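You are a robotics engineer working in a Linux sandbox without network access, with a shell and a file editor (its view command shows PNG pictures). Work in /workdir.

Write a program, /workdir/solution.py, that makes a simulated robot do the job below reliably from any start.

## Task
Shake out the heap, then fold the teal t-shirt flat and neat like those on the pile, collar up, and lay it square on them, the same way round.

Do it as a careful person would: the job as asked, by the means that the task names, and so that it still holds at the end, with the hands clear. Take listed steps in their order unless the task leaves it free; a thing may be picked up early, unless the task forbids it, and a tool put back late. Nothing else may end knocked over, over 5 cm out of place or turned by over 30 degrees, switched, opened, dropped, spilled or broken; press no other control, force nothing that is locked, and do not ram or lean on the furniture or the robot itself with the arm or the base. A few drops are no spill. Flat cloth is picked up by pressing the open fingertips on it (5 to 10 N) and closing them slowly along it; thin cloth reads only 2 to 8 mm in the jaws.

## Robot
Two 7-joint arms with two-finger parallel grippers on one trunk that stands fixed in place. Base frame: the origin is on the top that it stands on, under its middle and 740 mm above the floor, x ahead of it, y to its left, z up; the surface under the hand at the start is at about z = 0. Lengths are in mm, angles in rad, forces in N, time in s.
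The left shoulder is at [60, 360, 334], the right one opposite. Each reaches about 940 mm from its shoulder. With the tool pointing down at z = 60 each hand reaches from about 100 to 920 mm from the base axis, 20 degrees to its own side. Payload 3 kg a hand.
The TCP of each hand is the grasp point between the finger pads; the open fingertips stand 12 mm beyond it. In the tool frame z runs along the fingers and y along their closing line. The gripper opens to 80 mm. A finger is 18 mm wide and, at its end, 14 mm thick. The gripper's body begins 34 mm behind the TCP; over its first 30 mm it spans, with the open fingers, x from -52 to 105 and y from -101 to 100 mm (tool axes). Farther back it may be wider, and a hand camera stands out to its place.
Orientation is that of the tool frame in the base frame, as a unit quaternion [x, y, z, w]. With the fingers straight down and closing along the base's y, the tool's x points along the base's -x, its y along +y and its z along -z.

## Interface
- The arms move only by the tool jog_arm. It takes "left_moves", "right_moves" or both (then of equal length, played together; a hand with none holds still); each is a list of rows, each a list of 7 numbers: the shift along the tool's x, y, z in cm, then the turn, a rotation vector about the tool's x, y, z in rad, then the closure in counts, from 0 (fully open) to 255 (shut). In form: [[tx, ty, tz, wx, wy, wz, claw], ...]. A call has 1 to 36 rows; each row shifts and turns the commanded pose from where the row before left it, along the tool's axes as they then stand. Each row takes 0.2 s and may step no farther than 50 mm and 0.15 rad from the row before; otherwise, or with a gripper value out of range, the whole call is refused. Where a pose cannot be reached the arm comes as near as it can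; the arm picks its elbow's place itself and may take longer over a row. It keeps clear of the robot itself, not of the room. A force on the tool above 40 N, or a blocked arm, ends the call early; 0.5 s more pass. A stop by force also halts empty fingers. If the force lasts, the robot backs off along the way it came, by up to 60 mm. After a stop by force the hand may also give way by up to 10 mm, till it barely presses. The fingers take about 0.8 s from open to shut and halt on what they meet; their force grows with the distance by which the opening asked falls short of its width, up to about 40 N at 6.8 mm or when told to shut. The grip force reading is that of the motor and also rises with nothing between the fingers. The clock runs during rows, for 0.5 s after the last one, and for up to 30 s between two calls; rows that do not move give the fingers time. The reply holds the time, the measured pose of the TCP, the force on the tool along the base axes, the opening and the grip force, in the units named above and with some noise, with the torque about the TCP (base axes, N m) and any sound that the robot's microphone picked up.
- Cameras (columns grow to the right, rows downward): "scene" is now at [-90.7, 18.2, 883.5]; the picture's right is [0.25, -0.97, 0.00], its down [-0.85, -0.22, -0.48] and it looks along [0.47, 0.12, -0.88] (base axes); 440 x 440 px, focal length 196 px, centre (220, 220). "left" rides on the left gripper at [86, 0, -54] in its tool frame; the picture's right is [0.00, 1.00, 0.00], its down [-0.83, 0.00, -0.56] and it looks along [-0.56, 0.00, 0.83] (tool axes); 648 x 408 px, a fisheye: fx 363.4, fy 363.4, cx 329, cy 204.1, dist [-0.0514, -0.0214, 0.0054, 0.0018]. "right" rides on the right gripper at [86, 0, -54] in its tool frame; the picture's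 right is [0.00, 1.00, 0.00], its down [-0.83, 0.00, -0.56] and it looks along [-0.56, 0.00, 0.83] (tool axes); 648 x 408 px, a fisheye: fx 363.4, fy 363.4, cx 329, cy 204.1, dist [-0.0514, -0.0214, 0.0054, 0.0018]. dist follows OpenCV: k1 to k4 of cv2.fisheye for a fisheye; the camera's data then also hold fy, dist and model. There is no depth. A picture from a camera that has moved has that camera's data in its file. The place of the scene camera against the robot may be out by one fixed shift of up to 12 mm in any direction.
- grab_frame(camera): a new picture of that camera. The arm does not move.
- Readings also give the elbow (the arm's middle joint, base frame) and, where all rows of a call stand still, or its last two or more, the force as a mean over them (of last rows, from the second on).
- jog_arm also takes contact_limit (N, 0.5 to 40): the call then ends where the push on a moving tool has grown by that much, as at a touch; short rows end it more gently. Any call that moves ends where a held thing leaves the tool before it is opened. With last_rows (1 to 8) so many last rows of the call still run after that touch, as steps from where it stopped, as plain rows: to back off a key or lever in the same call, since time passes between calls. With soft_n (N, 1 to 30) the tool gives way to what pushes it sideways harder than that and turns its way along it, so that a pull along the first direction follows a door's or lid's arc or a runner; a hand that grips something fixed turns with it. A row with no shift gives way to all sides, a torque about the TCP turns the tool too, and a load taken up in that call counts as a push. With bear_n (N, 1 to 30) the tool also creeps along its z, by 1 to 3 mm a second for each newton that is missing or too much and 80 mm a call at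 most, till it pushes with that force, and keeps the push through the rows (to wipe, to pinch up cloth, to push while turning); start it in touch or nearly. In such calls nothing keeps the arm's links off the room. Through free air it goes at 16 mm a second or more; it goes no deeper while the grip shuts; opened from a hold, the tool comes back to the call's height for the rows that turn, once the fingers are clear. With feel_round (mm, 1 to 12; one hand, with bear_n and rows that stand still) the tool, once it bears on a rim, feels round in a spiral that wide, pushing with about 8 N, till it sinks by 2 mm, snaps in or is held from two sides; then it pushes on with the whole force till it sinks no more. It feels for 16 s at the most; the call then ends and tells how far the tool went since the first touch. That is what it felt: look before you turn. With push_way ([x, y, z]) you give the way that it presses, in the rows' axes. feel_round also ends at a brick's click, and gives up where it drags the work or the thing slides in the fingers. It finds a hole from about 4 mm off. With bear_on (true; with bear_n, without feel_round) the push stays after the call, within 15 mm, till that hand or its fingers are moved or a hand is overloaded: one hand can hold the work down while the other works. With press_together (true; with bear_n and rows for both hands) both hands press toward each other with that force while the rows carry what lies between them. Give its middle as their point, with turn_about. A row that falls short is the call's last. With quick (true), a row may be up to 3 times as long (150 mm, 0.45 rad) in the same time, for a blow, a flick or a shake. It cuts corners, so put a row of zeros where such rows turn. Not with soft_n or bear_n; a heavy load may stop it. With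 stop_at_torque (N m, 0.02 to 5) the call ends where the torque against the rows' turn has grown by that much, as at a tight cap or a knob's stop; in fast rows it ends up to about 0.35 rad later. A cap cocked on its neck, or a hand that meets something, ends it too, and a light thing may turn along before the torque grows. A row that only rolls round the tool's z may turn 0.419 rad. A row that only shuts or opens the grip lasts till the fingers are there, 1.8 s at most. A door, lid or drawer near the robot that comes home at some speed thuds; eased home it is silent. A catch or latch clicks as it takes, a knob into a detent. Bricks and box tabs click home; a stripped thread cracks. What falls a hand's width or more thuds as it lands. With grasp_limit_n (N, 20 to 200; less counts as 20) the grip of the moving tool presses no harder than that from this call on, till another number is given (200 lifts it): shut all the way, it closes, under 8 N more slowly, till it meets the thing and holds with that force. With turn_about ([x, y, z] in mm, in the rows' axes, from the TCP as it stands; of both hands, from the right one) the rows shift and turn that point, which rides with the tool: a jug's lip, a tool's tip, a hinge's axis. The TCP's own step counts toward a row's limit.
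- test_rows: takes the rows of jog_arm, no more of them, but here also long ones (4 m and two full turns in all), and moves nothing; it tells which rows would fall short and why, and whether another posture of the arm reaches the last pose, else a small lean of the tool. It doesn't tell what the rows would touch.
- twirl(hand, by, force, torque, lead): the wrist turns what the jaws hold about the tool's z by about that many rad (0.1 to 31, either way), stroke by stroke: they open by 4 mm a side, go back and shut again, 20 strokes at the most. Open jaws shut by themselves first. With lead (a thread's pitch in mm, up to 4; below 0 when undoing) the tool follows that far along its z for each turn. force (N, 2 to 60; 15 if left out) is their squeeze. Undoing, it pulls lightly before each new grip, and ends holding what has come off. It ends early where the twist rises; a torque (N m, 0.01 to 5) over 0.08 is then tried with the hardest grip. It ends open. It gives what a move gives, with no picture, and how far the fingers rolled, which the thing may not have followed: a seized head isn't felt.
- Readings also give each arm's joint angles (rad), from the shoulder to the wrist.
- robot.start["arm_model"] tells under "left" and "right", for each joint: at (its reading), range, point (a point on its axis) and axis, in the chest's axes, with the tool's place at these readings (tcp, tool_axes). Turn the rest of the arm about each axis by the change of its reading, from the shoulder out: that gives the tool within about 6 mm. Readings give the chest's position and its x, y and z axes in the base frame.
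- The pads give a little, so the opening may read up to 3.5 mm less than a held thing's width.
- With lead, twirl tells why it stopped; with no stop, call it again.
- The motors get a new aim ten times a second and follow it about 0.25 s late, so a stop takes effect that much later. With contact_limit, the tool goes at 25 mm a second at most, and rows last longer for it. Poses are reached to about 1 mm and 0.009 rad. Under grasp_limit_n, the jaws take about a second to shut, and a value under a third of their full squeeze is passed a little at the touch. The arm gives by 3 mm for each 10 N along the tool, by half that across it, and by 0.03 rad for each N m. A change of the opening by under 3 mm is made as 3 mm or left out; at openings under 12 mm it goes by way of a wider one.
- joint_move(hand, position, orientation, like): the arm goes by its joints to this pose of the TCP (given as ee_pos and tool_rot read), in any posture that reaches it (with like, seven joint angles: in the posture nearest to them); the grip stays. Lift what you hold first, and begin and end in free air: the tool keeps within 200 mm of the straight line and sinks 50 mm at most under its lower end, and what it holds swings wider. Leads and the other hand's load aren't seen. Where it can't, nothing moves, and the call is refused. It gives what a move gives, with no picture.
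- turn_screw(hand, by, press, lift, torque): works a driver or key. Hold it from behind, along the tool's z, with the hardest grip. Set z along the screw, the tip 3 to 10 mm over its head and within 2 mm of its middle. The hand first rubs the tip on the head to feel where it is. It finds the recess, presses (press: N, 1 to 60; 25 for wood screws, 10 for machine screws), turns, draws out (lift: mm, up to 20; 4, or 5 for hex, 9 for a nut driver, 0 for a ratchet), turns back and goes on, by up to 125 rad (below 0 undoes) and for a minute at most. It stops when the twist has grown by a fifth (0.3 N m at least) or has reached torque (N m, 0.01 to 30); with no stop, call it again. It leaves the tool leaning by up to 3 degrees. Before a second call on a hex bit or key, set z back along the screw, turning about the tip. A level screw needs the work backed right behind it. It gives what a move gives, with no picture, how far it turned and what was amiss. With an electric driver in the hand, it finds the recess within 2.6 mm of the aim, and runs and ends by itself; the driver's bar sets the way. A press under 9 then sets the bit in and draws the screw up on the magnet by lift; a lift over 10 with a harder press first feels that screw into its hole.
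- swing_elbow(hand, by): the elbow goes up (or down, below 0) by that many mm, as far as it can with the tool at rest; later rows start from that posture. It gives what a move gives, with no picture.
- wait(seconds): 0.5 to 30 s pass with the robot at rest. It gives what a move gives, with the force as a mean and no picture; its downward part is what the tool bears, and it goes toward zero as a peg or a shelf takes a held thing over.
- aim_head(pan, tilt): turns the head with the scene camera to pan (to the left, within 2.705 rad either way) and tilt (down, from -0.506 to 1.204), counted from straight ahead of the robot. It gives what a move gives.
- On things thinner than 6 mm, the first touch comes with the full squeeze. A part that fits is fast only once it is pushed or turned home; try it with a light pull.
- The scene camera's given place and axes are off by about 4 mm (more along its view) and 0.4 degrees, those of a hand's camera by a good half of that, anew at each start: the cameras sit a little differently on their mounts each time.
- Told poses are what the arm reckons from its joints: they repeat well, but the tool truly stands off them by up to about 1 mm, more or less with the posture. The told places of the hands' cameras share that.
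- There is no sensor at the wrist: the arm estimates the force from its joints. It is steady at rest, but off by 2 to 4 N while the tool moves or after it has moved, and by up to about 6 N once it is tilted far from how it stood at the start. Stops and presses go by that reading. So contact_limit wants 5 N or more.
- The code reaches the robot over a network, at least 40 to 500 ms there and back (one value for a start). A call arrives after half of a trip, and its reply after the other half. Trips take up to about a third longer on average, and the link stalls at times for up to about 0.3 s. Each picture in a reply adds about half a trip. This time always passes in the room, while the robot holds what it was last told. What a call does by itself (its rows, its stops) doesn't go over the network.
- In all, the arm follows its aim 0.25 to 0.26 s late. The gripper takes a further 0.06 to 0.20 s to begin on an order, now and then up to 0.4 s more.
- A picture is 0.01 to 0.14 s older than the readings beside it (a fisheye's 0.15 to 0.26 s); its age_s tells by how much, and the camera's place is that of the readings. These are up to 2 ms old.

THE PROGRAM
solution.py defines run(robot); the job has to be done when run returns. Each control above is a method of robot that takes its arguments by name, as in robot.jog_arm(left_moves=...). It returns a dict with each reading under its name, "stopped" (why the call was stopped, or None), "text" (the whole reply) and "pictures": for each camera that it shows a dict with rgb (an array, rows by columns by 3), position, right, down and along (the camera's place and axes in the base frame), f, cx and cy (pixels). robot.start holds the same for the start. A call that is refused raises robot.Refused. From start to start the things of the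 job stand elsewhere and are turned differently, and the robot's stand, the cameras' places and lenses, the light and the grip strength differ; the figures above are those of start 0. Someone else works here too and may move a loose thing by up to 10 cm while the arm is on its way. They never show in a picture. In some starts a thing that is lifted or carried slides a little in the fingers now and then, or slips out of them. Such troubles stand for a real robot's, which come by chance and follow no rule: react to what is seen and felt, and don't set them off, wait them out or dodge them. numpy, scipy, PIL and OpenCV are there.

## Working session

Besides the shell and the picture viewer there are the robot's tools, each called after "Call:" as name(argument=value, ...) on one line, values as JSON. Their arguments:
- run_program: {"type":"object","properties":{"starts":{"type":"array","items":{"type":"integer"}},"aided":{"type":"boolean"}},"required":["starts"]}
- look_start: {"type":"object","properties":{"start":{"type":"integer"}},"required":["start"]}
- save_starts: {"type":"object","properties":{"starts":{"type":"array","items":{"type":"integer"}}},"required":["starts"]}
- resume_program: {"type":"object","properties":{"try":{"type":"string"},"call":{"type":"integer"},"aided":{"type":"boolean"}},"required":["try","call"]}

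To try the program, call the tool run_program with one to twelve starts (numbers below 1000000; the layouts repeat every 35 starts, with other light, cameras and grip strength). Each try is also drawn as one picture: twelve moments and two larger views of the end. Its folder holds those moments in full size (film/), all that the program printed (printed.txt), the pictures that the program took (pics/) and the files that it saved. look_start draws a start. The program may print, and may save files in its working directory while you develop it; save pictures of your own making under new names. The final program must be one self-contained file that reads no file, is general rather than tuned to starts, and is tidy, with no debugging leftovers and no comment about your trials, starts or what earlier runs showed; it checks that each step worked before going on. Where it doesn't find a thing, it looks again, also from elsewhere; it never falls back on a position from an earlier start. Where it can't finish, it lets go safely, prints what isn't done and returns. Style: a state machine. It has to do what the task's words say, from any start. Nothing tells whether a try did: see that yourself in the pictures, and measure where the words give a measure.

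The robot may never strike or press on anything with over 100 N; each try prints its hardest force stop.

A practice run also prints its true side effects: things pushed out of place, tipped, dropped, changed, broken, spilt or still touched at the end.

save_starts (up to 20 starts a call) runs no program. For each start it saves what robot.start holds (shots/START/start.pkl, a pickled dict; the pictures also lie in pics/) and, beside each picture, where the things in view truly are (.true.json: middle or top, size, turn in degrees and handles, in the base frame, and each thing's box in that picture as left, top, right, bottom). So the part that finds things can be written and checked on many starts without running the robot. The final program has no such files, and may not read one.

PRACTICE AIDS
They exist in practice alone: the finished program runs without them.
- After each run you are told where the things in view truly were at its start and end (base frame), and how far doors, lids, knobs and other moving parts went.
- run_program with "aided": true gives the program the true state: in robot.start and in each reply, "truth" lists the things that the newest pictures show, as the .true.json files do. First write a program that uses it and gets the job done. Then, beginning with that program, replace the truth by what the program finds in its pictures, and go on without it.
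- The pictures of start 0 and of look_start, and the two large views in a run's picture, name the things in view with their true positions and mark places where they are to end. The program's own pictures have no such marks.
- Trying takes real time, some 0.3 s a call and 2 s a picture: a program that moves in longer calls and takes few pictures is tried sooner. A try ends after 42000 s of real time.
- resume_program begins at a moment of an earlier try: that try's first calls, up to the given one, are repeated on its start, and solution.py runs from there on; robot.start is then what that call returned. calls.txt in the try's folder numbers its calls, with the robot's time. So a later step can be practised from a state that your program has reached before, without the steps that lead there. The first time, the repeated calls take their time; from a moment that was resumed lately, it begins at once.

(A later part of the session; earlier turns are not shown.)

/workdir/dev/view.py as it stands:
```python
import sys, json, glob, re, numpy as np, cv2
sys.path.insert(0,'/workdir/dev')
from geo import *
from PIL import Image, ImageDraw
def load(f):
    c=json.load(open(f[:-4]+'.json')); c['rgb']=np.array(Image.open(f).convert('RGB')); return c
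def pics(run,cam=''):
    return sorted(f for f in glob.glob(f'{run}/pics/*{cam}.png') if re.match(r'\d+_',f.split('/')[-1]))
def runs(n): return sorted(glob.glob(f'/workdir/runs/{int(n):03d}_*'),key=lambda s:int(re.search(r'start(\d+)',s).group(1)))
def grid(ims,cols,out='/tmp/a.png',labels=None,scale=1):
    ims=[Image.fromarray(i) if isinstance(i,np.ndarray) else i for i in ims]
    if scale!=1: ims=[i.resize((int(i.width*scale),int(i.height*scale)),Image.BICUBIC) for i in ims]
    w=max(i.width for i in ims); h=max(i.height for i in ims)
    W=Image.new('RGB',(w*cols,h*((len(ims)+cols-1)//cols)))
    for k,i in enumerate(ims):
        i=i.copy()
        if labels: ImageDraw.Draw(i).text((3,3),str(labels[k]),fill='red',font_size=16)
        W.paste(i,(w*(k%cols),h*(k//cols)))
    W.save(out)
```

View /workdir/runs/034_start48/film.png

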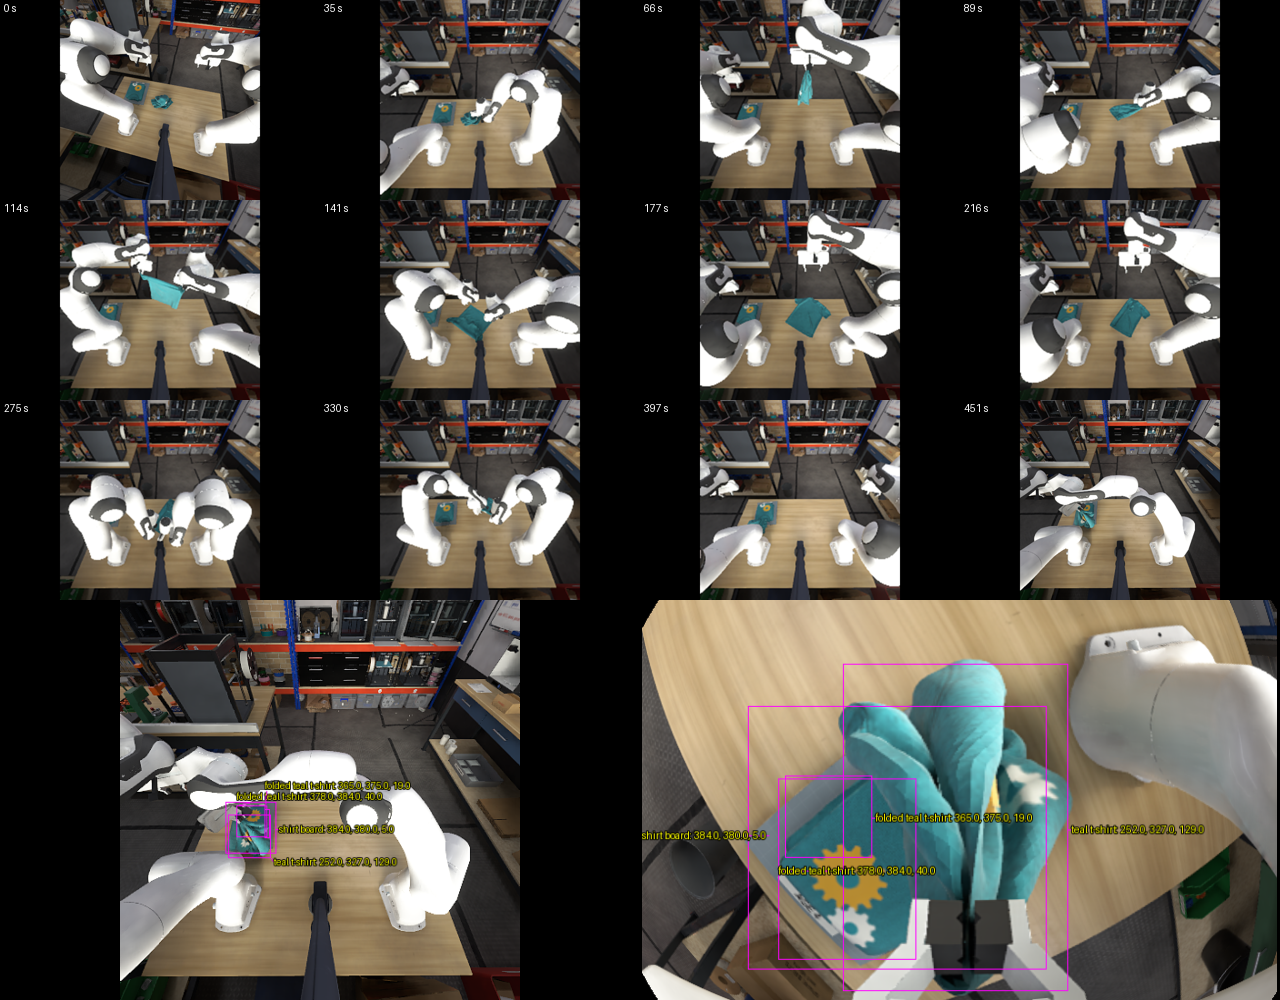

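```bash
cd /workdir && sed -n 190p runs/034_start48/log.txt | cut -c200-1200; sed -n 198,290p runs/034_start48/log.txt | cut -c1-420 | grep -v "grab_frame\|truepile\|^   pile"; cat dev/chosen.py | head -30; ls dev
```

```text
) {'left hand out of reach, approached as far as the arm can': "row 2 (row 2: the arm would meet the robot's body; short by 6.0 mm and 0.0 rad)"}
STATE shake call 116 t 354.9 real 3528
   search [228.46  19.49   0.35] -196.0 cpu 1.1
   hold [-195.49] {'left': array([228.46,  19.49, 610.  ,   1.92,   0.  ,   0.  ])}
TROUBLE the arms cannot reach
STATE recover call 116 t 354.9 real 3529
   117 jog 1 real 18 t 356.9  ('r', [236, 292, 194], 40.0, [0, 0, 0], 'q', [0.7, 0.5, 0.6, 1.9, -0.4, 0.6, -0.1]) 
   118 jog 1 real 7 t 357.6  ('r', [236, 292, 200], 40.0, [-1, 1, 0], 'q', [0.7, 0.5, 0.6, 1.9, -0.4, 0.6, -0.1]) 
STATE shake call 118 t 357.6 real 3554
   search [228.46  19.49   0.35] -196.0 cpu 1.0
   hold [-195.49] {'left': array([228.46,  19.49, 610.  ,   1.92,   0.  ,   0.  ])}
TROUBLE the arms cannot reach
STATE recover call 118 t 357.6 real 3555
   119 jog 3 real 20 t 359.5  ('l', [220, 437, 274], 6.7, [-1, 0, 0], 'q', [-0.2, -1.3, -0.7, 3.0, -0.2, 1.5, 1.3]) {'left hand out of reach, approached as far as the arm can': "row 1 (row 1: the arm would meet the robot's body; short by 41.0 mm and 0.0 rad)"}
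   120 jog 1 real 14 t 360.6  ('l', [220, 437, 274], 39.8, [-1, 0, 1], 'q', [-0.2, -1.3, -0.7, 3.0, -0.2, 1.5, 1.3]) ('r', [235, 292, 200], 40.0, [-1, 0, -1], 'q', [0.7, 0.5, 0.6, 1.9, -0.4, 0.6, -0.1]) 
   121 jog 1 real 10 t 361.4  ('l', [220, 437, 274], 39.8, [-1, 0, 1], 'q', [-0.2, -1.3, -0.7, 3.0, -0.2, 1.5, 1.3]) ('r', [235, 292, 200], 40.0, [-1, 0, -1], 'q', [0.7, 0.5, 0.6, 1.9, -0.4, 0.6, -0.1]) 
   122 joint_move {'hand': 'right', 'position': [340.0, -540.0, 380.0], 'like': [-0.5713374798336268, 0.0, 0.0, 2.6, -0.1, 0.3, -0.2713374798336268], 'orientation': [0.14943813247359922, 0.9887710779360424, 0.0, -0.0]}
STATE pick_up call 122 t 364.5 real 3630
   123 jog 15 real 43 t 369.1  ('l', [340, 540, 381], 79.7, [-1, -1, 1], 'q', [0.4, -1.0, -0.7, 2.6, -0.6, 1.5, 0.3]) ('r', [536, -135, 512], 79.9, [-1, 0, 2], 'q', [-0.1, 0.3, 0.6, 1.3, 0.1, 2.1, 0.5]) 
   124 joint_move {'hand': 'left', 'position': [340.1, 539.6, 380.9], 'like': [-0.5701637290634649, 0.0, 0.0, 2.6, -0.1, 0.3, -0.27016372906346486], 'orientation': [-0.14943813247359924, 0.9887710779360424, 0.0, 0.0]}
   126 jog 11 real 33 t 375.3  ('l', [340, 541, 379], 79.7, [0, -1, 0], 'q', [-0.6, -0.7, 0.0, 2.6, 0.0, 1.3, -0.3]) ('r', [341, -541, 382], 79.9, [-1, 1, 1], 'q', [-0.6, -0.7, 0.0, 2.6, 0.0, 1.3, -0.3]) 
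   127 aim_head {'pan': 0.0, 'tilt': 0.95}
   129 jog 6 real 22 t 379.2  ('l', [294, 370, 514], 79.7, [-1, -2, 0], 'q', [-0.4, -0.7, 0.2, 2.2, 0.1, 2.1, -0.2]) ('r', [338, -540, 380], 79.9, [-2, 1, 1], 'q', [-0.6, -0.7, 0.0, 2.6, 0.0, 1.3, -0.3]) 
   hold [1.3] {'right': array([240.45, 342.2 ,  16.  ,   3.94,   0.2 ,   0.  ])}
   131 jog 33 real 67 t 388.0  ('l', [339, 540, 381], 79.7, [0, -3, 0], 'q', [-0.2, -0.8, -0.3, 2.6, -0.2, 1.3, -0.0]) ('r', [241, 342, 169], 79.9, [-1, 0, 0], 'q', [0.7, 0.8, 0.7, 1.6, -0.9, 0.8, -2.1]) 
   132 jog 5 real 15 t 389.9  ('r', [240, 342, 113], 40.0, [-1, 0, 1], 'q', [0.8, 0.9, 0.7, 1.6, -0.9, 0.7, -2.1]) {'right hand out of reach, approached as far as the arm can': "row 3 (row 3: the arm would meet the robot's body; short by 30.0 mm and 0.017 rad)"}
TROUBLE a hand fell short of its way
STATE recover call 132 t 389.9 real 3848
   133 jog 1 real 9 t 391.1  ('l', [339, 540, 380], 39.8, [0, -3, 0], 'q', [-0.2, -0.8, -0.3, 2.6, -0.2, 1.3, -0.0]) ('r', [240, 342, 113], 40.0, [0, 0, 1], 'q', [0.8, 0.9, 0.7, 1.6, -0.9, 0.7, -2.1]) 
   134 jog 3 real 12 t 392.6  ('l', [339, 540, 380], 39.8, [0, -3, 0], 'q', [-0.2, -0.8, -0.3, 2.6, -0.2, 1.3, -0.0]) ('r', [241, 342, 200], 40.0, [0, 0, 1], 'q', [0.7, 0.8, 0.9, 1.6, -0.9, 0.9, -2.1]) 
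   135 joint_move {'hand': 'right', 'position': [340.0, -540.0, 380.0], 'like': [-0.5713374798336268, 0.0, 0.0, 2.6, -0.1, 0.3, -0.2713374798336268], 'orientation': [0.14943813247359922, 0.9887710779360424, 0.0, -0.0]}
STATE pick_up call 135 t 396.5 real 3896
   136 jog 6 real 14 t 398.4  ('l', [295, 430, 514], 79.7, [-1, -2, 2], 'q', [-0.0, -0.7, -0.1, 2.2, -0.1, 2.1, -0.1]) ('r', [340, -540, 380], 79.9, [0, 0, 0], 'q', [-0.6, -0.7, 0.0, 2.6, 0.0, 1.3, -0.3]) 
   hold [7.71] {'right': array([243.61, 334.37,  16.  ,   0.79,  -0.17,  -0.  ])}
   138 jog 24 real 46 t 404.4  ('l', [340, 540, 380], 79.7, [-2, -1, 0], 'q', [-0.1, -0.8, -0.4, 2.6, -0.3, 1.3, 0.0]) ('r', [242, 335, 171], 79.9, [-1, 0, 1], 'q', [0.8, 0.7, 0.6, 1.7, -0.7, 0.8, 1.0]) 
   139 jog 6 real 9 t 405.6  ('r', [243, 335, 107], 40.0, [0, 1, 2], 'q', [0.9, 0.8, 0.5, 1.6, -0.7, 0.7, 1.0]) {'right hand out of reach, approached as far as the arm can': "row 3 (row 3: the arm would meet the robot's body; short by 10.0 mm and 0.0 rad)"}
TROUBLE a hand fell short of its way
STATE recover call 139 t 405.6 real 3967
   140 jog 1 real 11 t 406.9  ('l', [340, 540, 380], 39.8, [-2, -1, 0], 'q', [-0.1, -0.8, -0.4, 2.6, -0.3, 1.3, 0.0]) ('r', [243, 335, 108], 40.0, [0, 1, 2], 'q', [0.9, 0.8, 0.5, 1.6, -0.7, 0.7, 1.0]) 
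   141 jog 3 real 11 t 408.2  ('l', [340, 540, 380], 39.8, [-2, -1, 0], 'q', [-0.1, -0.8, -0.4, 2.6, -0.3, 1.3, 0.0]) ('r', [244, 334, 200], 40.0, [0, 0, 0], 'q', [0.8, 0.7, 0.7, 1.6, -0.7, 0.9, 0.9]) 
   142 joint_move {'hand': 'right', 'position': [340.0, -540.0, 380.0], 'like': [-0.5713374798336268, 0.0, 0.0, 2.6, -0.1, 0.3, -0.2713374798336268], 'orientation': [0.14943813247359922, 0.9887710779360424, 0.0, -0.0]}
STATE pick_up call 142 t 412.1 real 4020
   143 jog 6 real 19 t 414.1  ('l', [291, 426, 514], 79.7, [0, 0, 2], 'q', [0.1, -0.7, -0.2, 2.2, -0.1, 2.1, -0.1]) ('r', [341, -539, 380], 79.9, [-1, 1, 2], 'q', [-0.6, -0.7, 0.0, 2.6, 0.0, 1.3, -0.3]) 
   hold [-1.59] {'right': array([242.49, 337.25,  16.  ,   0.8 ,   0.  ,   0.  ])}
   hold [-69.92] {'left': array([242.49, 337.25,  16.  ,   0.8 ,   0.2 ,   0.  ])}
   hold [-9.28] {'right': array([183.95, 346.87,  16.  ,   2.2 ,  -0.35,   0.  ])}
   hold [-128.09] {'left': array([183.95, 346.87,  16.  ,  -0.94,   0.2 ,   0.  ])}
   hold [-135.04] {'right': array([223.2 , 504.07,  16.  ,  -0.64,   0.4 ,   0.  ])}
   hold [-35.15] {'left': array([223.2 , 504.07,  16.  ,  -0.14,   0.2 ,   0.  ])}
   hold [-38.82] {'right': array([266.22, 487.27,  16.  ,   4.74,   0.4 ,   0.  ])}
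   hold [-14.02] {'left': array([266.22, 487.27,  16.  ,   1.6 ,   0.4 ,   0.  ])}
TROUBLE no tip of the shirt is in reach
STATE recover call 144 t 414.1 real 4041
   145 jog 1 real 12 t 415.6  ('l', [291, 426, 514], 39.8, [0, -1, 2], 'q', [0.1, -0.7, -0.2, 2.2, -0.1, 2.1, -0.1]) ('r', [341, -540, 380], 40.0, [-1, 1, 1], 'q', [-0.6, -0.7, 0.0, 2.6, 0.0, 1.3, -0.3]) 
   146 jog 1 real 6 t 416.4  ('l', [291, 426, 514], 39.8, [0, -1, 2], 'q', [0.1, -0.7, -0.2, 2.2, -0.1, 2.1, -0.1]) ('r', [341, -540, 380], 40.0, [-1, 1, 1], 'q', [-0.6, -0.7, 0.0, 2.6, 0.0, 1.3, -0.3]) 
   147 joint_move {'hand': 'left', 'position': [340.0, 540.0, 380.0], 'like': [-0.5713374798336268, 0.0, 0.0, 2.6, -0.1, 0.3, -0.2713374798336268], 'orientation': [-0.14943813247359922, 0.9887710779360424, 0.0, 0.0]}
   148 joint_move {'hand': 'right', 'position': [340.0, -540.0, 380.0], 'like': [-0.5713374798336268, 0.0, 0.0, 2.6, -0.1, 0.3, -0.2713374798336268], 'orientation': [0.14943813247359922, 0.9887710779360424, 0.0, -0.0]}
STATE pick_up call 148 t 419.1 real 4082
   149 jog 6 real 18 t 421.0  ('l', [291, 429, 514], 79.7, [0, -1, -1], 'q', [-0.4, -0.7, 0.2, 2.2, -0.1, 2.1, -0.4]) ('r', [340, -540, 380], 79.9, [-1, 1, 2], 'q', [-0.6, -0.7, 0.0, 2.6, 0.0, 1.3, -0.3]) 
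   hold [0.95] {'right': array([243.59, 334.36,  16.  ,   0.79,   0.  ,   0.  ])}
   151 jog 24 real 60 t 427.4  ('l', [340, 540, 380], 79.7, [0, -2, -1], 'q', [-0.0, -0.8, -0.4, 2.6, -0.3, 1.3, 0.0]) ('r', [246, 334, 167], 79.9, [0, 0, 2], 'q', [0.8, 0.8, 0.7, 1.5, -0.6, 1.0, 0.8]) 
   152 jog 5 real 13 t 429.0 stopped in row 5 (right hand): the force on the tool passed its limit at 55 N (the readings are from after the stop); the commanded pose is now the measured one ('r', [244, 334, 61], 40.0, [-2, 1, 0], 'q', [0.9, 1.0, 0.6, 1.4, -0.6, 0.9, 0.8]) 
   153 jog 36 real 32 t 432.6 stopped in row 15 (right hand): the force on the tool changed by as much as was asked; the commanded pose now lies on the row's line, as far along as the tool got ('r', [244, 334, 60], 40.0, [-1, 0, 0], 'q', [0.9, 1.0, 0.6, 1.4, -0.6, 0.9, 0.8]) 
   154 jog 8 real 127 t 445.0  ('r', [244, 334, 59], 3.8, [-1, 1, 1], 'q', [0.9, 1.0, 0.6, 1.4, -0.6, 0.9, 0.8]) 
STATE shake call 154 t 445.0 real 4334
   search [392.01 137.26  -1.33] 43.1 cpu 1.0
   hold [33.26] {'right': array([392.01, 137.26, 610.  ,   3.39,   0.73,   0.3 ])}
   155 jog 1 real 14 t 446.8  ('l', [341, 540, 380], 79.7, [0, -2, -1], 'q', [-0.0, -0.8, -0.4, 2.6, -0.3, 1.3, 0.0]) 
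   156 jog 30 real 17 t 448.9  ('r', [263, 310, 293], 3.6, [-2, 1, 2], 'q', [0.9, 0.9, 0.7, 1.0, -0.4, 1.7, 0.4]) {'right hand out of reach, approached as far as the arm can': 'row 8 (row 8: the arm would meet the other arm; short by 11.0 mm and 0.07 rad)'}
TROUBLE a hand fell short of its way
STATE recover call 156 t 448.9 real 4366
   157 jog 1 real 6 t 450.1  ('l', [341, 540, 380], 39.8, [0, -2, -1], 'q', [-0.0, -0.8, -0.4, 2.6, -0.3, 1.3, 0.0]) 
   158 jog 1 real 5 t 450.9  ('l', [341, 540, 380], 39.8, [0, -2, -1], 'q', [-0.0, -0.8, -0.4, 2.6, -0.3, 1.3, 0.0]) 
import re,glob,pickle,numpy as np,sys
sys.path.insert(0,'/workdir/dev')
from view import runs
np.set_printoptions(precision=2,suppress=True,linewidth=200)
for run in runs(sys.argv[1]):
    L=open(run+'/log.txt').read().split('\n'); out=[]; st=''
    for i,l in enumerate(L):
        if l.startswith('STATE'): st=l.split()[1]
        if l.startswith('   chose') and st=='turn_over':
          try:
            c=np.array(re.findall(r'\[([^]]*)\]',l)[0].split(),float); sc=l[l.index(']')+1:].split()[0]
            k=next(j for j in range(i,len(L)) if L[j].startswith('STATE assess'))
            p=next(x for x in L[k:] if x.startswith('   pile [')); F=np.array(re.findall(r'\[([^]]*)\]',p)[1].split(),float)
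            R=np.array([[np.cos(c[2]),np.sin(c[2])],[-np.sin(c[2]),np.cos(c[2])]])
            out.append(f'{c} {sc} off {(R@(F[:2]-c[:2])).round()} {(F[2]-c[2]+np.pi)%(2*np.pi)-np.pi:.2f}')
          except Exception: pass
    J=pickle.load(open(sorted(glob.glob(run+'/job_*.pkl'))[2],'rb'))
    print(run.split('start')[1],J['places'][0][0],J['places'][1][0].round(1),len(J['places'][1]),*out[:2],sep=' | ')
armdata.py
base.py
build.sh
carries.py
chosen.py
close.py
debug.py
ed.py
edges.py
ends.py
exp.py
exp_022.py
exp_batch.py
exp_common.py
fartips.py
final.py
firsts.py
flaps.py
folds.py
geo.py
halves.py
hems.py
kin.py
lays.py
layview.py
mkexp.sh
mock.py
places.py
presses.py
resume.py
seq.py
skew.py
sleeves.py
spreads.py
spreadshow.py
spreadview.py
sq.py
src_019
src_022
src_034
tauts.py
tight.py
tr.py
turnovers.py
view.py
```

```bash
cd /workdir && grep -n "STATE\|TROUBLE" runs/034_start36/log.txt | head -40 | cut -c1-80; awk '/STATE turn_over/{f=1} f{print; n++} n>80{exit}' runs/034_start36/log.txt | grep -v "grab_frame\|truepile" | cut -c1-520
```

```text
1:STATE survey call 0 t 0.0 real 0
11:STATE pick_up call 5 t 9.4 real 82
20:STATE make_room call 11 t 45.8 real 236
33:STATE shake call 19 t 66.1 real 531
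41:STATE take_far_tip call 23 t 92.0 real 822
51:STATE spread call 29 t 111.7 real 1168
67:STATE assess call 41 t 130.3 real 1406
75:STATE turn_over call 45 t 137.8 real 1413
87:STATE assess call 54 t 170.5 real 1720
97:STATE fold_side call 56 t 175.4 real 1724
109:STATE check_sides call 64 t 202.2 real 1952
115:STATE fold_side call 67 t 207.5 real 1962
120:TROUBLE a hand fell short of its way
122:STATE recover call 69 t 213.7 real 1966
128:STATE check_sides call 73 t 225.1 real 1973
134:STATE fold_side call 76 t 231.6 real 1978
137:TROUBLE the arms cannot reach
139:STATE recover call 76 t 231.6 real 1978
145:STATE check_sides call 80 t 237.4 real 1982
151:STATE fold_side call 83 t 242.4 real 1986
154:TROUBLE the arms cannot reach
156:STATE recover call 83 t 242.4 real 1986
162:STATE pick_up call 87 t 248.0 real 1990
172:STATE shake call 94 t 268.8 real 2119
180:STATE take_far_tip call 98 t 280.5 real 2280
190:STATE spread call 104 t 302.7 real 2616
204:STATE assess call 114 t 325.4 real 2915
211:STATE regrip call 119 t 334.9 real 2923
219:STATE spread call 124 t 352.1 real 3068
235:STATE assess call 136 t 371.9 real 3352
243:STATE regrip call 142 t 382.9 real 3362
251:STATE spread call 147 t 407.4 real 3632
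262:STATE assess call 154 t 426.8 real 3817
271:STATE turn_over call 159 t 437.3 real 3827
283:STATE assess call 168 t 477.7 real 4027
292:STATE turn_over call 173 t 486.5 real 4035
301:TROUBLE the left hand has no cloth
303:STATE recover call 179 t 525.5 real 4204
307:STATE shake call 181 t 527.5 real 4215
315:STATE take_far_tip call 185 t 546.5 real 4354
STATE turn_over call 45 t 137.8 real 1413
   chose [225.78  72.19  -0.71] -3.6 {'left': array([593.85,  32.25,  16.  ,   0.88,   0.2 ,   0.  ]), 'right': array([ 413.76, -182.22,   16.  ,    0.88,    0.4 ,    0.  ])}
   46 jog 12 real 3 t 143.2  ('l', [592, 37, 111], 80.1, [0, -1, 0], 'q', [0.8, 0.6, -0.3, 1.9, 0.5, 0.8, 1.1]) ('r', [412, -182, 111], 79.6, [2, 1, 1], 'q', [-0.1, 0.2, 0.6, 2.5, -0.3, 0.9, -0.1]) 
   47 jog 3 real 10 t 145.1  ('l', [594, 34, 21], 29.9, [0, 2, 0], 'q', [0.8, 0.8, -0.3, 1.8, 0.6, 0.7, 1.0]) ('r', [413, -181, 22], 29.6, [2, 2, 1], 'q', [-0.0, 0.5, 0.5, 2.4, -0.6, 0.8, 0.1]) 
   48 jog 36 real 54 t 150.9 stopped in row 26 (right hand): the force on the tool changed by as much as was asked; the commanded pose now lies on the row's line, as far along as the tool got ('l', [595, 35, 16], 29.9, [-2, 0, 0], 'q', [0.8, 0.8, -0.2, 1.8, 0.6, 0.7, 1.0]) ('r', [413, -182, 17], 29.6, [2, 1, 3], 'q', [-0.0, 0.5, 0.5, 2.4, -0.6, 0.8, 0.1]) 
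   49 jog 36 real 19 t 152.7 stopped in row 6 (left hand): the force on the tool changed by as much as was asked; the commanded pose now lies on the row's line, as far along as the tool got ('l', [595, 35, 16], 29.9, [0, 1, 1], 'q', [0.8, 0.8, -0.2, 1.8, 0.6, 0.7, 1.0]) 
   50 jog 8 real 96 t 160.2  ('l', [595, 35, 16], 3.1, [0, 0, 5], 'q', [0.8, 0.8, -0.2, 1.8, 0.6, 0.7, 1.0]) ('r', [414, -181, 17], 2.7, [2, 1, 7], 'q', [-0.0, 0.5, 0.5, 2.4, -0.6, 0.8, 0.1]) 
   51 jog 17 real 51 t 164.2  ('l', [622, -136, 479], 2.9, [0, 1, -2], 'q', [0.9, 0.3, -0.3, 1.4, 0.4, 0.9, 1.0]) ('r', [358, -270, 478], 2.6, [4, 4, 0], 'q', [-0.2, -0.6, 0.4, 2.1, 0.1, 1.9, -0.3]) 
   52 jog 16 real 49 t 168.0  ('l', [430, 252, 19], 2.7, [0, -1, -1], 'q', [0.6, 0.4, -0.3, 2.6, 0.7, 0.4, 0.2]) ('r', [164, 124, 22], 2.7, [3, 3, 1], 'q', [0.5, 0.7, 0.7, 2.2, -0.3, 0.7, 1.0]) 
   53 jog 1 real 14 t 169.2  ('l', [430, 252, 20], 27.7, [0, 1, 0], 'q', [0.6, 0.4, -0.3, 2.6, 0.7, 0.4, 0.2]) ('r', [164, 124, 22], 27.7, [2, 3, 1], 'q', [0.5, 0.7, 0.7, 2.2, -0.3, 0.7, 1.0]) 
   54 jog 3 real 10 t 170.5  ('l', [421, 273, 109], 27.7, [1, -1, -1], 'q', [0.7, 0.0, -0.5, 2.7, 0.3, 0.6, 0.4]) ('r', [156, 142, 110], 27.7, [2, 3, -1], 'q', [0.4, 0.6, 0.9, 2.2, -0.2, 0.9, 1.0]) 
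   pile [665.49 186.75  -0.8 ] frame [512.78 -77.28  -3.84] None
STATE assess call 54 t 170.5 real 1720
   55 jog 20 real 3 t 175.4  ('l', [465, 10, 516], 79.6, [-1, 0, 2], 'q', [0.8, 0.2, -0.2, 1.3, 0.3, 2.0, 0.6]) ('r', [340, -540, 379], 79.7, [1, 0, 1], 'q', [-0.7, -0.7, 0.1, 2.6, 0.1, 1.3, -0.3]) 
   sleeve [308. 217.]
   sleeve [ 324. -219.]
   hold [8.17] {'left': array([473.91,   5.01, 150.  ,   0.47,   0.57,   0.  ]), 'right': array([345.7 , -60.54, 150.  ,   0.47,  -0.34,  -0.  ])}
   hold [0.18] {'left': array([352.94, 228.43,  16.  ,   0.47,   0.4 ,   0.  ]), 'right': array([235.41, 168.34,  16.  ,   0.47,  -0.17,  -0.  ])}
   hold [34.42] {'left': array([425.99, 261.29,  16.  ,  -1.1 ,   0.2 ,   0.  ]), 'right': array([622.38,   6.8 ,  16.  ,   2.04,  -0.17,   0.  ])}
   hold [-3.64] {'left': array([166.  , 128.36,  16.  ,  -1.1 ,   0.2 ,   0.  ]), 'right': array([ 257.33, -179.86,   16.  ,    2.04,    0.4 ,    0.  ])}
   pile [665.49 186.75  -0.8 ] frame [289.62 207.29  -1.1 ] None
STATE fold_side call 56 t 175.4 real 1724
   sleeve [308. 217.]
   hold [14.58] {'left': array([422.85, 257.44,  16.  ,  -1.1 ,   0.2 ,   0.  ]), 'right': array([616.34,  28.32,  16.  ,   1.26,  -0.17,   0.  ])}
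   57 jog 17 real 3 t 180.5  ('l', [423, 254, 108], 79.6, [1, 2, 0], 'q', [0.6, 0.0, -0.3, 2.7, -0.2, 0.6, -0.6]) ('r', [617, 28, 111], 79.7, [1, 0, 0], 'q', [0.1, 0.7, 0.5, 1.8, -0.3, 0.6, -0.5]) 
   58 jog 3 real 15 t 183.0  ('l', [423, 257, 22], 36.6, [-1, -1, -2], 'q', [0.6, 0.3, -0.3, 2.7, -0.2, 0.3, -0.6]) ('r', [616, 29, 21], 36.2, [0, 1, 1], 'q', [0.2, 0.9, 0.4, 1.7, -0.4, 0.5, -0.5]) 
   59 jog 36 real 25 t 185.6 stopped in row 10 (right hand): the force on the tool changed by as much as was asked; the commanded pose now lies on the row's line, as far along as the tool got ('l', [424, 256, 19], 36.6, [1, -1, -1], 'q', [0.6, 0.4, -0.3, 2.7, -0.2, 0.3, -0.6]) ('r', [616, 29, 20], 36.0, [-1, 0, 2], 'q', [0.2, 0.9, 0.4, 1.7, -0.4, 0.5, -0.5]) 
   60 jog 36 real 42 t 189.6 stopped in row 17 (left hand): the force on the tool changed by as much as was asked; the commanded pose now lies on the row's line, as far along as the tool got ('l', [424, 256, 16], 36.6, [1, 0, 2], 'q', [0.6, 0.4, -0.3, 2.6, -0.2, 0.3, -0.6]) 
   61 jog 8 real 81 t 197.4  ('l', [424, 256, 16], 4.2, [-1, 0, 7], 'q', [0.6, 0.4, -0.2, 2.7, -0.2, 0.3, -0.6]) ('r', [616, 29, 18], 2.9, [0, 0, 0], 'q', [0.2, 0.9, 0.4, 1.7, -0.4, 0.5, -0.5]) 
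   62 jog 9 real 33 t 199.8  ('l', [348, 221, 24], 4.1, [1, 1, 1], 'q', [0.7, 0.3, -0.2, 2.8, -0.2, 0.2, -0.4]) ('r', [430, -67, 32], 2.9, [0, 0, 1], 'q', [0.2, 0.5, 0.3, 2.5, -0.4, 0.1, -0.3]) 
   63 jog 1 real 15 t 201.0  ('l', [348, 221, 24], 28.1, [1, 2, 1], 'q', [0.7, 0.3, -0.2, 2.8, -0.2, 0.2, -0.4]) ('r', [430, -67, 32], 27.9, [0, 0, 1], 'q', [0.2, 0.5, 0.3, 2.5, -0.4, 0.1, -0.3]) 
   64 jog 3 real 14 t 202.2  ('l', [333, 211, 110], 28.1, [-1, 0, 0], 'q', [0.8, -0.1, -0.3, 2.9, -0.3, 0.6, -0.3]) ('r', [414, -76, 110], 27.9, [0, 0, 1], 'q', [-0.1, 0.2, 0.7, 2.6, -0.2, 0.3, -0.5]) 
   pile [665.49 186.75  -0.8 ] frame [289.62 207.29  -1.1 ] None
STATE check_sides call 64 t 202.2 real 1952
   65 jog 14 real 7 t 206.5  ('l', [340, 541, 380], 79.4, [1, 2, -2], 'q', [0.0, -0.8, -0.5, 2.6, -0.4, 1.3, 0.1]) ('r', [471, 31, 514], 79.9, [2, 2, 2], 'q', [0.1, 0.4, 0.7, 1.2, 0.1, 2.0, 0.9]) 
   66 joint_move {'hand': 'right', 'position': [471.2, 31.0, 514.1], 'like': [0.7602227305668341, 0.0, 0.0, 2.6, -0.1, 0.3, 0.7602227305668341], 'orientation': [0.0, 0.9747941070689433, 0.0, -0.2231063621317455]}
   sides [1] [[80, 80, 77, 74, 71], [156, 162, 161, 222, 190]] collar [[435, 45], [435, -45]]
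   pile [665.49 186.75  -0.8 ] frame [297.07 220.67  -1.11] None
STATE fold_side call 67 t 207.5 real 1962
   sleeve [ 324. -228.]
   hold [-9.4] {'left': array([174.55, 141.68,  16.  ,  -1.11,   0.2 ,   0.  ]), 'right': array([ 245.06, -167.24,   16.  ,    2.03,    0.2 ,    0.  ])}
   68 jog 17 real 3 t 212.5  ('l', [175, 142, 110], 79.4, [0, 0, 0], 'q', [1.9, -0.4, -1.0, 3.0, -0.7, 0.7, 0.5]) ('r', [244, -167, 110], 79.9, [0, 0, 2], 'q', [-0.1, -0.6, 1.3, 3.0, 0.8, 0.6, -1.6]) 
   69 jog 3 real 1 t 213.7  ('l', [175, 142, 58], 36.2, [1, 0, 1], 'q', [2.5, -0.1, -1.6, 3.0, -0.4, 0.3, 0.3]) ('r', [245, -166, 51], 36.2, [0, 1, 0], 'q', [-0.8, -0.4, 2.0, 3.0, 0.9, 0.2, -1.7]) {'left hand out of reach, approached as far as the arm can': "row 2 (row 2: the arm would meet the robot's body; short by 7.0 mm and 0.0 rad)"}
TROUBLE a hand fell short of its way
   pile [665.49 186.75  -0.8 ] frame [297.07 220.67  -1.11] None
STATE recover call 69 t 213.7 real 1966
   70 jog 1 real 1 t 215.0  ('l', [175, 141, 58], 40.1, [2, 0, 0], 'q', [2.5, -0.1, -1.6, 3.0, -0.4, 0.3, 0.3]) ('r', [245, -166, 51], 40.1, [1, 1, 0], 'q', [-0.8, -0.4, 2.0, 3.0, 0.9, 0.2, -1.7]) 
   71 jog 5 real 2 t 217.6  ('l', [174, 143, 200], 40.1, [1, 1, 0], 'q', [1.8, -0.9, -0.9, 3.0, -0.7, 1.2, 0.5]) ('r', [245, -167, 200], 40.1, [1, 0, 1], 'q', [0.1, -1.0, 1.0, 3.0, 0.7, 1.0, -1.7]) 
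   72 joint_move {'hand': 'left', 'position': [340.0, 540.0, 380.0], 'like': [-0.5713374798336268, 0.0, 0.0, 2.6, -0.1, 0.3, -0.2713374798336268], 'orientation': [-0.14943813247359922, 0.9887710779360424, 0.0, 0.0]}
   73 joint_move {'hand': 'right', 'position': [340.0, -540.0, 380.0], 'like': [-0.5713374798336268, 0.0, 0.0, 2.6, -0.1, 0.3, -0.2713374798336268], 'orientation': [0.14943813247359922, 0.9887710779360424, 0.0, -0.0]}
   pile [665.49 186.75  -0.8 ] frame [297.07 220.67  -1.11] None
STATE check_sides call 73 t 225.1 real 1973
   74 jog 13 real 3 t 229.2  ('l', [431, 32, 513], 80.1, [-2, 1, 0], 'q', [-0.1, 0.1, 0.7, 1.5, 0.2, 1.9, 0.7]) ('r', [341, -540, 380], 80.1, [1, 0, 1], 'q', [-0.6, -0.7, 0.0, 2.6, 0.0, 1.3, -0.3]) 
   75 joint_move {'hand': 'left', 'position': [430.9, 31.5, 512.6], 'like': [0.7248488761860314, 0.0, 0.0, 2.6, -0.1, 0.3, 0.7248488761860314], 'orientation': [0.0, 0.9747941070689433, 0.0, -0.22310636213174548]}
   sides [1] [[80, 80, 77, 74, 70], [157, 164, 163, 223, 197]] collar [[437, 43], [439, -43]]
   pile [665.49 186.75  -0.8 ] frame [300.44 219.54  -1.11] None
STATE fold_side call 76 t 231.6 real 1978
   sleeve [ 326. -230.]
   hold [-20.24] {'left': array([ 247.06, -170.92,   16.  ,   -1.11,    0.4 ,    0.  ]), 'right': array([177.22, 140.4 ,  16.  ,   2.03,   0.  ,   0.  ])}
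TROUBLE the arms cannot reach
   pile [665.49 186.75  -0.8 ] frame [300.44 219.54  -1.11] None
STATE recover call 76 t 231.6 real 1978
   77 jog 1 real 1 t 233.2  ('l', [430, 31, 512], 40.0, [0, 0, 0], 'q', [0.2, 0.1, 0.4, 1.5, 0.2, 1.9, 0.7]) ('r', [341, -540, 380], 40.0, [0, 0, 1], 'q', [-0.6, -0.7, 0.0, 2.6, 0.0, 1.3, -0.3]) 
   78 jog 1 real 1 t 234.0  ('l', [430, 31, 512], 40.0, [0, 0, 0], 'q', [0.2, 0.1, 0.4, 1.5, 0.2, 1.9, 0.7]) ('r', [341, -540, 380], 40.0, [0, 0, 1], 'q', [-0.6, -0.7, 0.0, 2.6, 0.0, 1.3, -0.3]) 
   79 joint_move {'hand': 'left', 'position': [340.0, 540.0, 380.0], 'like': [-0.5713374798336268, 0.0, 0.0, 2.6, -0.1, 0.3, -0.2713374798336268], 'orientation': [-0.14943813247359922, 0.9887710779360424, 0.0, 0.0]}
   80 joint_move {'hand': 'right', 'position': [340.0, -540.0, 380.0], 'like': [-0.5713374798336268, 0.0, 0.0, 2.6, -0.1, 0.3, -0.2713374798336268], 'orientation': [0.14943813247359922, 0.9887710779360424, 0.0, -0.0]}
   pile [665.49 186.75  -0.8 ] frame [300.44 219.54  -1.11] None
STATE check_sides call 80 t 237.4 real 1982
   81 jog 13 real 2 t 240.9  ('l', [432, 26, 512], 80.1, [1, 0, 0], 'q', [-0.0, 0.1, 0.7, 1.5, 0.2, 1.9, 0.7]) ('r', [340, -540, 380], 80.1, [0, 0, 1], 'q', [-0.6, -0.7, 0.0, 2.6, 0.0, 1.3, -0.3]) 
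   82 joint_move {'hand': 'left', 'position': [432.5, 26.5, 512.2], 'like': [0.730213457466763, 0.0, 0.0, 2.6, -0.1, 0.3, 0.730213457466763], 'orientation': [0.0, 0.9747941070689433, 0.0, -0.22310636213174548]}
   sides [1] [[81, 81, 78, 74, 70], [157, 163, 163, 223, 195]] collar [[437, 43], [439, -43]]
   pile [665.49 186.75  -0.8 ] frame [299.45 219.71  -1.11] None
STATE fold_side call 83 t 242.4 real 1986
   sleeve [ 325. -229.]
   hold [-19.64] {'left': array([ 247.05, -170.12,   16.  ,   -1.11,    0.4 ,    0.  ]), 'right': array([176.66, 140.34,  16.  ,   2.03,   0.  ,   0.  ])}
TROUBLE the arms cannot reach
   pile [665.49 186.75  -0.8 ] frame [299.45 219.71  -1.11] None
```

```bash
cd /workdir && cat dev/seq.py; python3 dev/seq.py 034 67 65; grep "STATE\|sleeve\|TROUBLE\|chose" runs/034_start67/log.txt | cut -c1-100
```

```text
"""seq.py RUN START... : top views of each hand picture of a try, with the state it was taken in"""
import sys; sys.path.insert(0,'/workdir/dev')
from view import *
def states(run):
    out={}; st=''
    for l in open(run+'/log.txt'):
        if l.startswith('STATE'): st=l.split()[1]
        m=re.match(r"\s+(\d+) grab_frame \{'camera': '(\w+)'",l)
        if m: out[int(m.group(1))]=(st,m.group(2))
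    return out
def hand_pics(run):
    st=[(k,v) for k,v in sorted(states(run).items()) if v[1]!='scene']
    fs=[f for f in pics(run) if 'scene' not in f and not f.split('/')[-1].startswith('000')]
    return [(k,v[0],f) for (k,v),f in zip(st,fs)]
if __name__=='__main__':
    ims=[];lab=[]
    for s in sys.argv[2:]:
        run=f'/workdir/runs/{int(sys.argv[1]):03d}_start{s}'
        hp=hand_pics(run)
        for i,(k,st,f) in enumerate(hp):
            if st=='survey' or (i+1<len(hp) and hp[i+1][0]==k+2 and hp[i+1][1]==st and st!='check') or k<9: continue
            c=load(f); p=c['position']; ims.append(top(c,p[0]-300,p[0]+300,p[1]-300,p[1]+300,res=2.4)); lab.append(f'{s} {k} {st}')
    grid(ims,6,labels=lab)
STATE survey call 0 t 0.0 real 0
STATE pick_up call 5 t 8.0 real 56
STATE shake call 11 t 45.5 real 451
STATE take_far_tip call 15 t 61.3 real 715
STATE spread call 21 t 84.2 real 1146
STATE assess call 30 t 106.1 real 1528
STATE regrip call 32 t 109.9 real 1533
STATE turn_over call 32 t 109.9 real 1533
STATE assess call 41 t 156.1 real 1979
   sleeve [261. 231.]
   sleeve [ 276. -190.]
STATE turn_over call 44 t 163.3 real 1988
STATE assess call 53 t 211.8 real 2418
   sleeve [298. 167.]
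   sleeve [ 327. -184.]
STATE turn_over call 56 t 222.3 real 2427
   chose [228.36   3.16  -0.74] 7.3 {'left': array([ 561.51, -196.42,   16.  ,   -2.69,   -0.17,   -
STATE assess call 65 t 254.8 real 2699
   sleeve [318. 186.]
   sleeve [ 304. -152.]
STATE turn_over call 69 t 261.7 real 2705
STATE assess call 78 t 303.0 real 3044
   sleeve [289. 151.]
   sleeve [ 316. -161.]
STATE turn_over call 81 t 312.3 real 3051
   chose [228.36   3.16  -0.74] 7.3 {'left': array([ 577.23, -106.06,   16.  ,   -2.53,    0.  ,    
STATE assess call 90 t 352.5 real 3450
   sleeve [301. 158.]
   sleeve [ 301. -154.]
STATE pick_up call 97 t 371.2 real 3464
STATE shake call 106 t 393.0 real 3542
STATE take_far_tip call 110 t 407.2 real 3667
STATE spread call 116 t 429.3 real 3858
STATE assess call 128 t 453.7 real 4028
STATE regrip call 130 t 457.4 real 4032
STATE turn_over call 130 t 457.4 real 4032
   chose [228.36   3.16  -0.74] 7.3 {'left': array([500.26, -61.21,  16.  ,  -2.6 ,   0.  ,   0.  ])
STATE assess call 139 t 492.1 real 4241
   sleeve [284. 145.]
   sleeve [ 330. -176.]
STATE turn_over call 143 t 499.3 real 4247
STATE assess call 152 t 550.9 real 4522
   sleeve [299. 186.]
   sleeve [ 335. -164.]
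STATE turn_over call 156 t 558.6 real 4527
   chose [228.36   3.16  -0.74] 7.3 {'left': array([564.1 , -92.65,  16.  ,  -2.08,   0.  ,   0.  ])
STATE assess call 165 t 592.3 real 4672
   sleeve [321. 201.]
   sleeve [ 329. -177.]
STATE brush_sleeve call 170 t 601.6 real 4680
   sleeve [321. 201.]
   sleeve [ 329. -177.]
STATE assess call 174 t 614.7 real 4710
   sleeve [308. 228.]
   sleeve [ 307. -240.]
```

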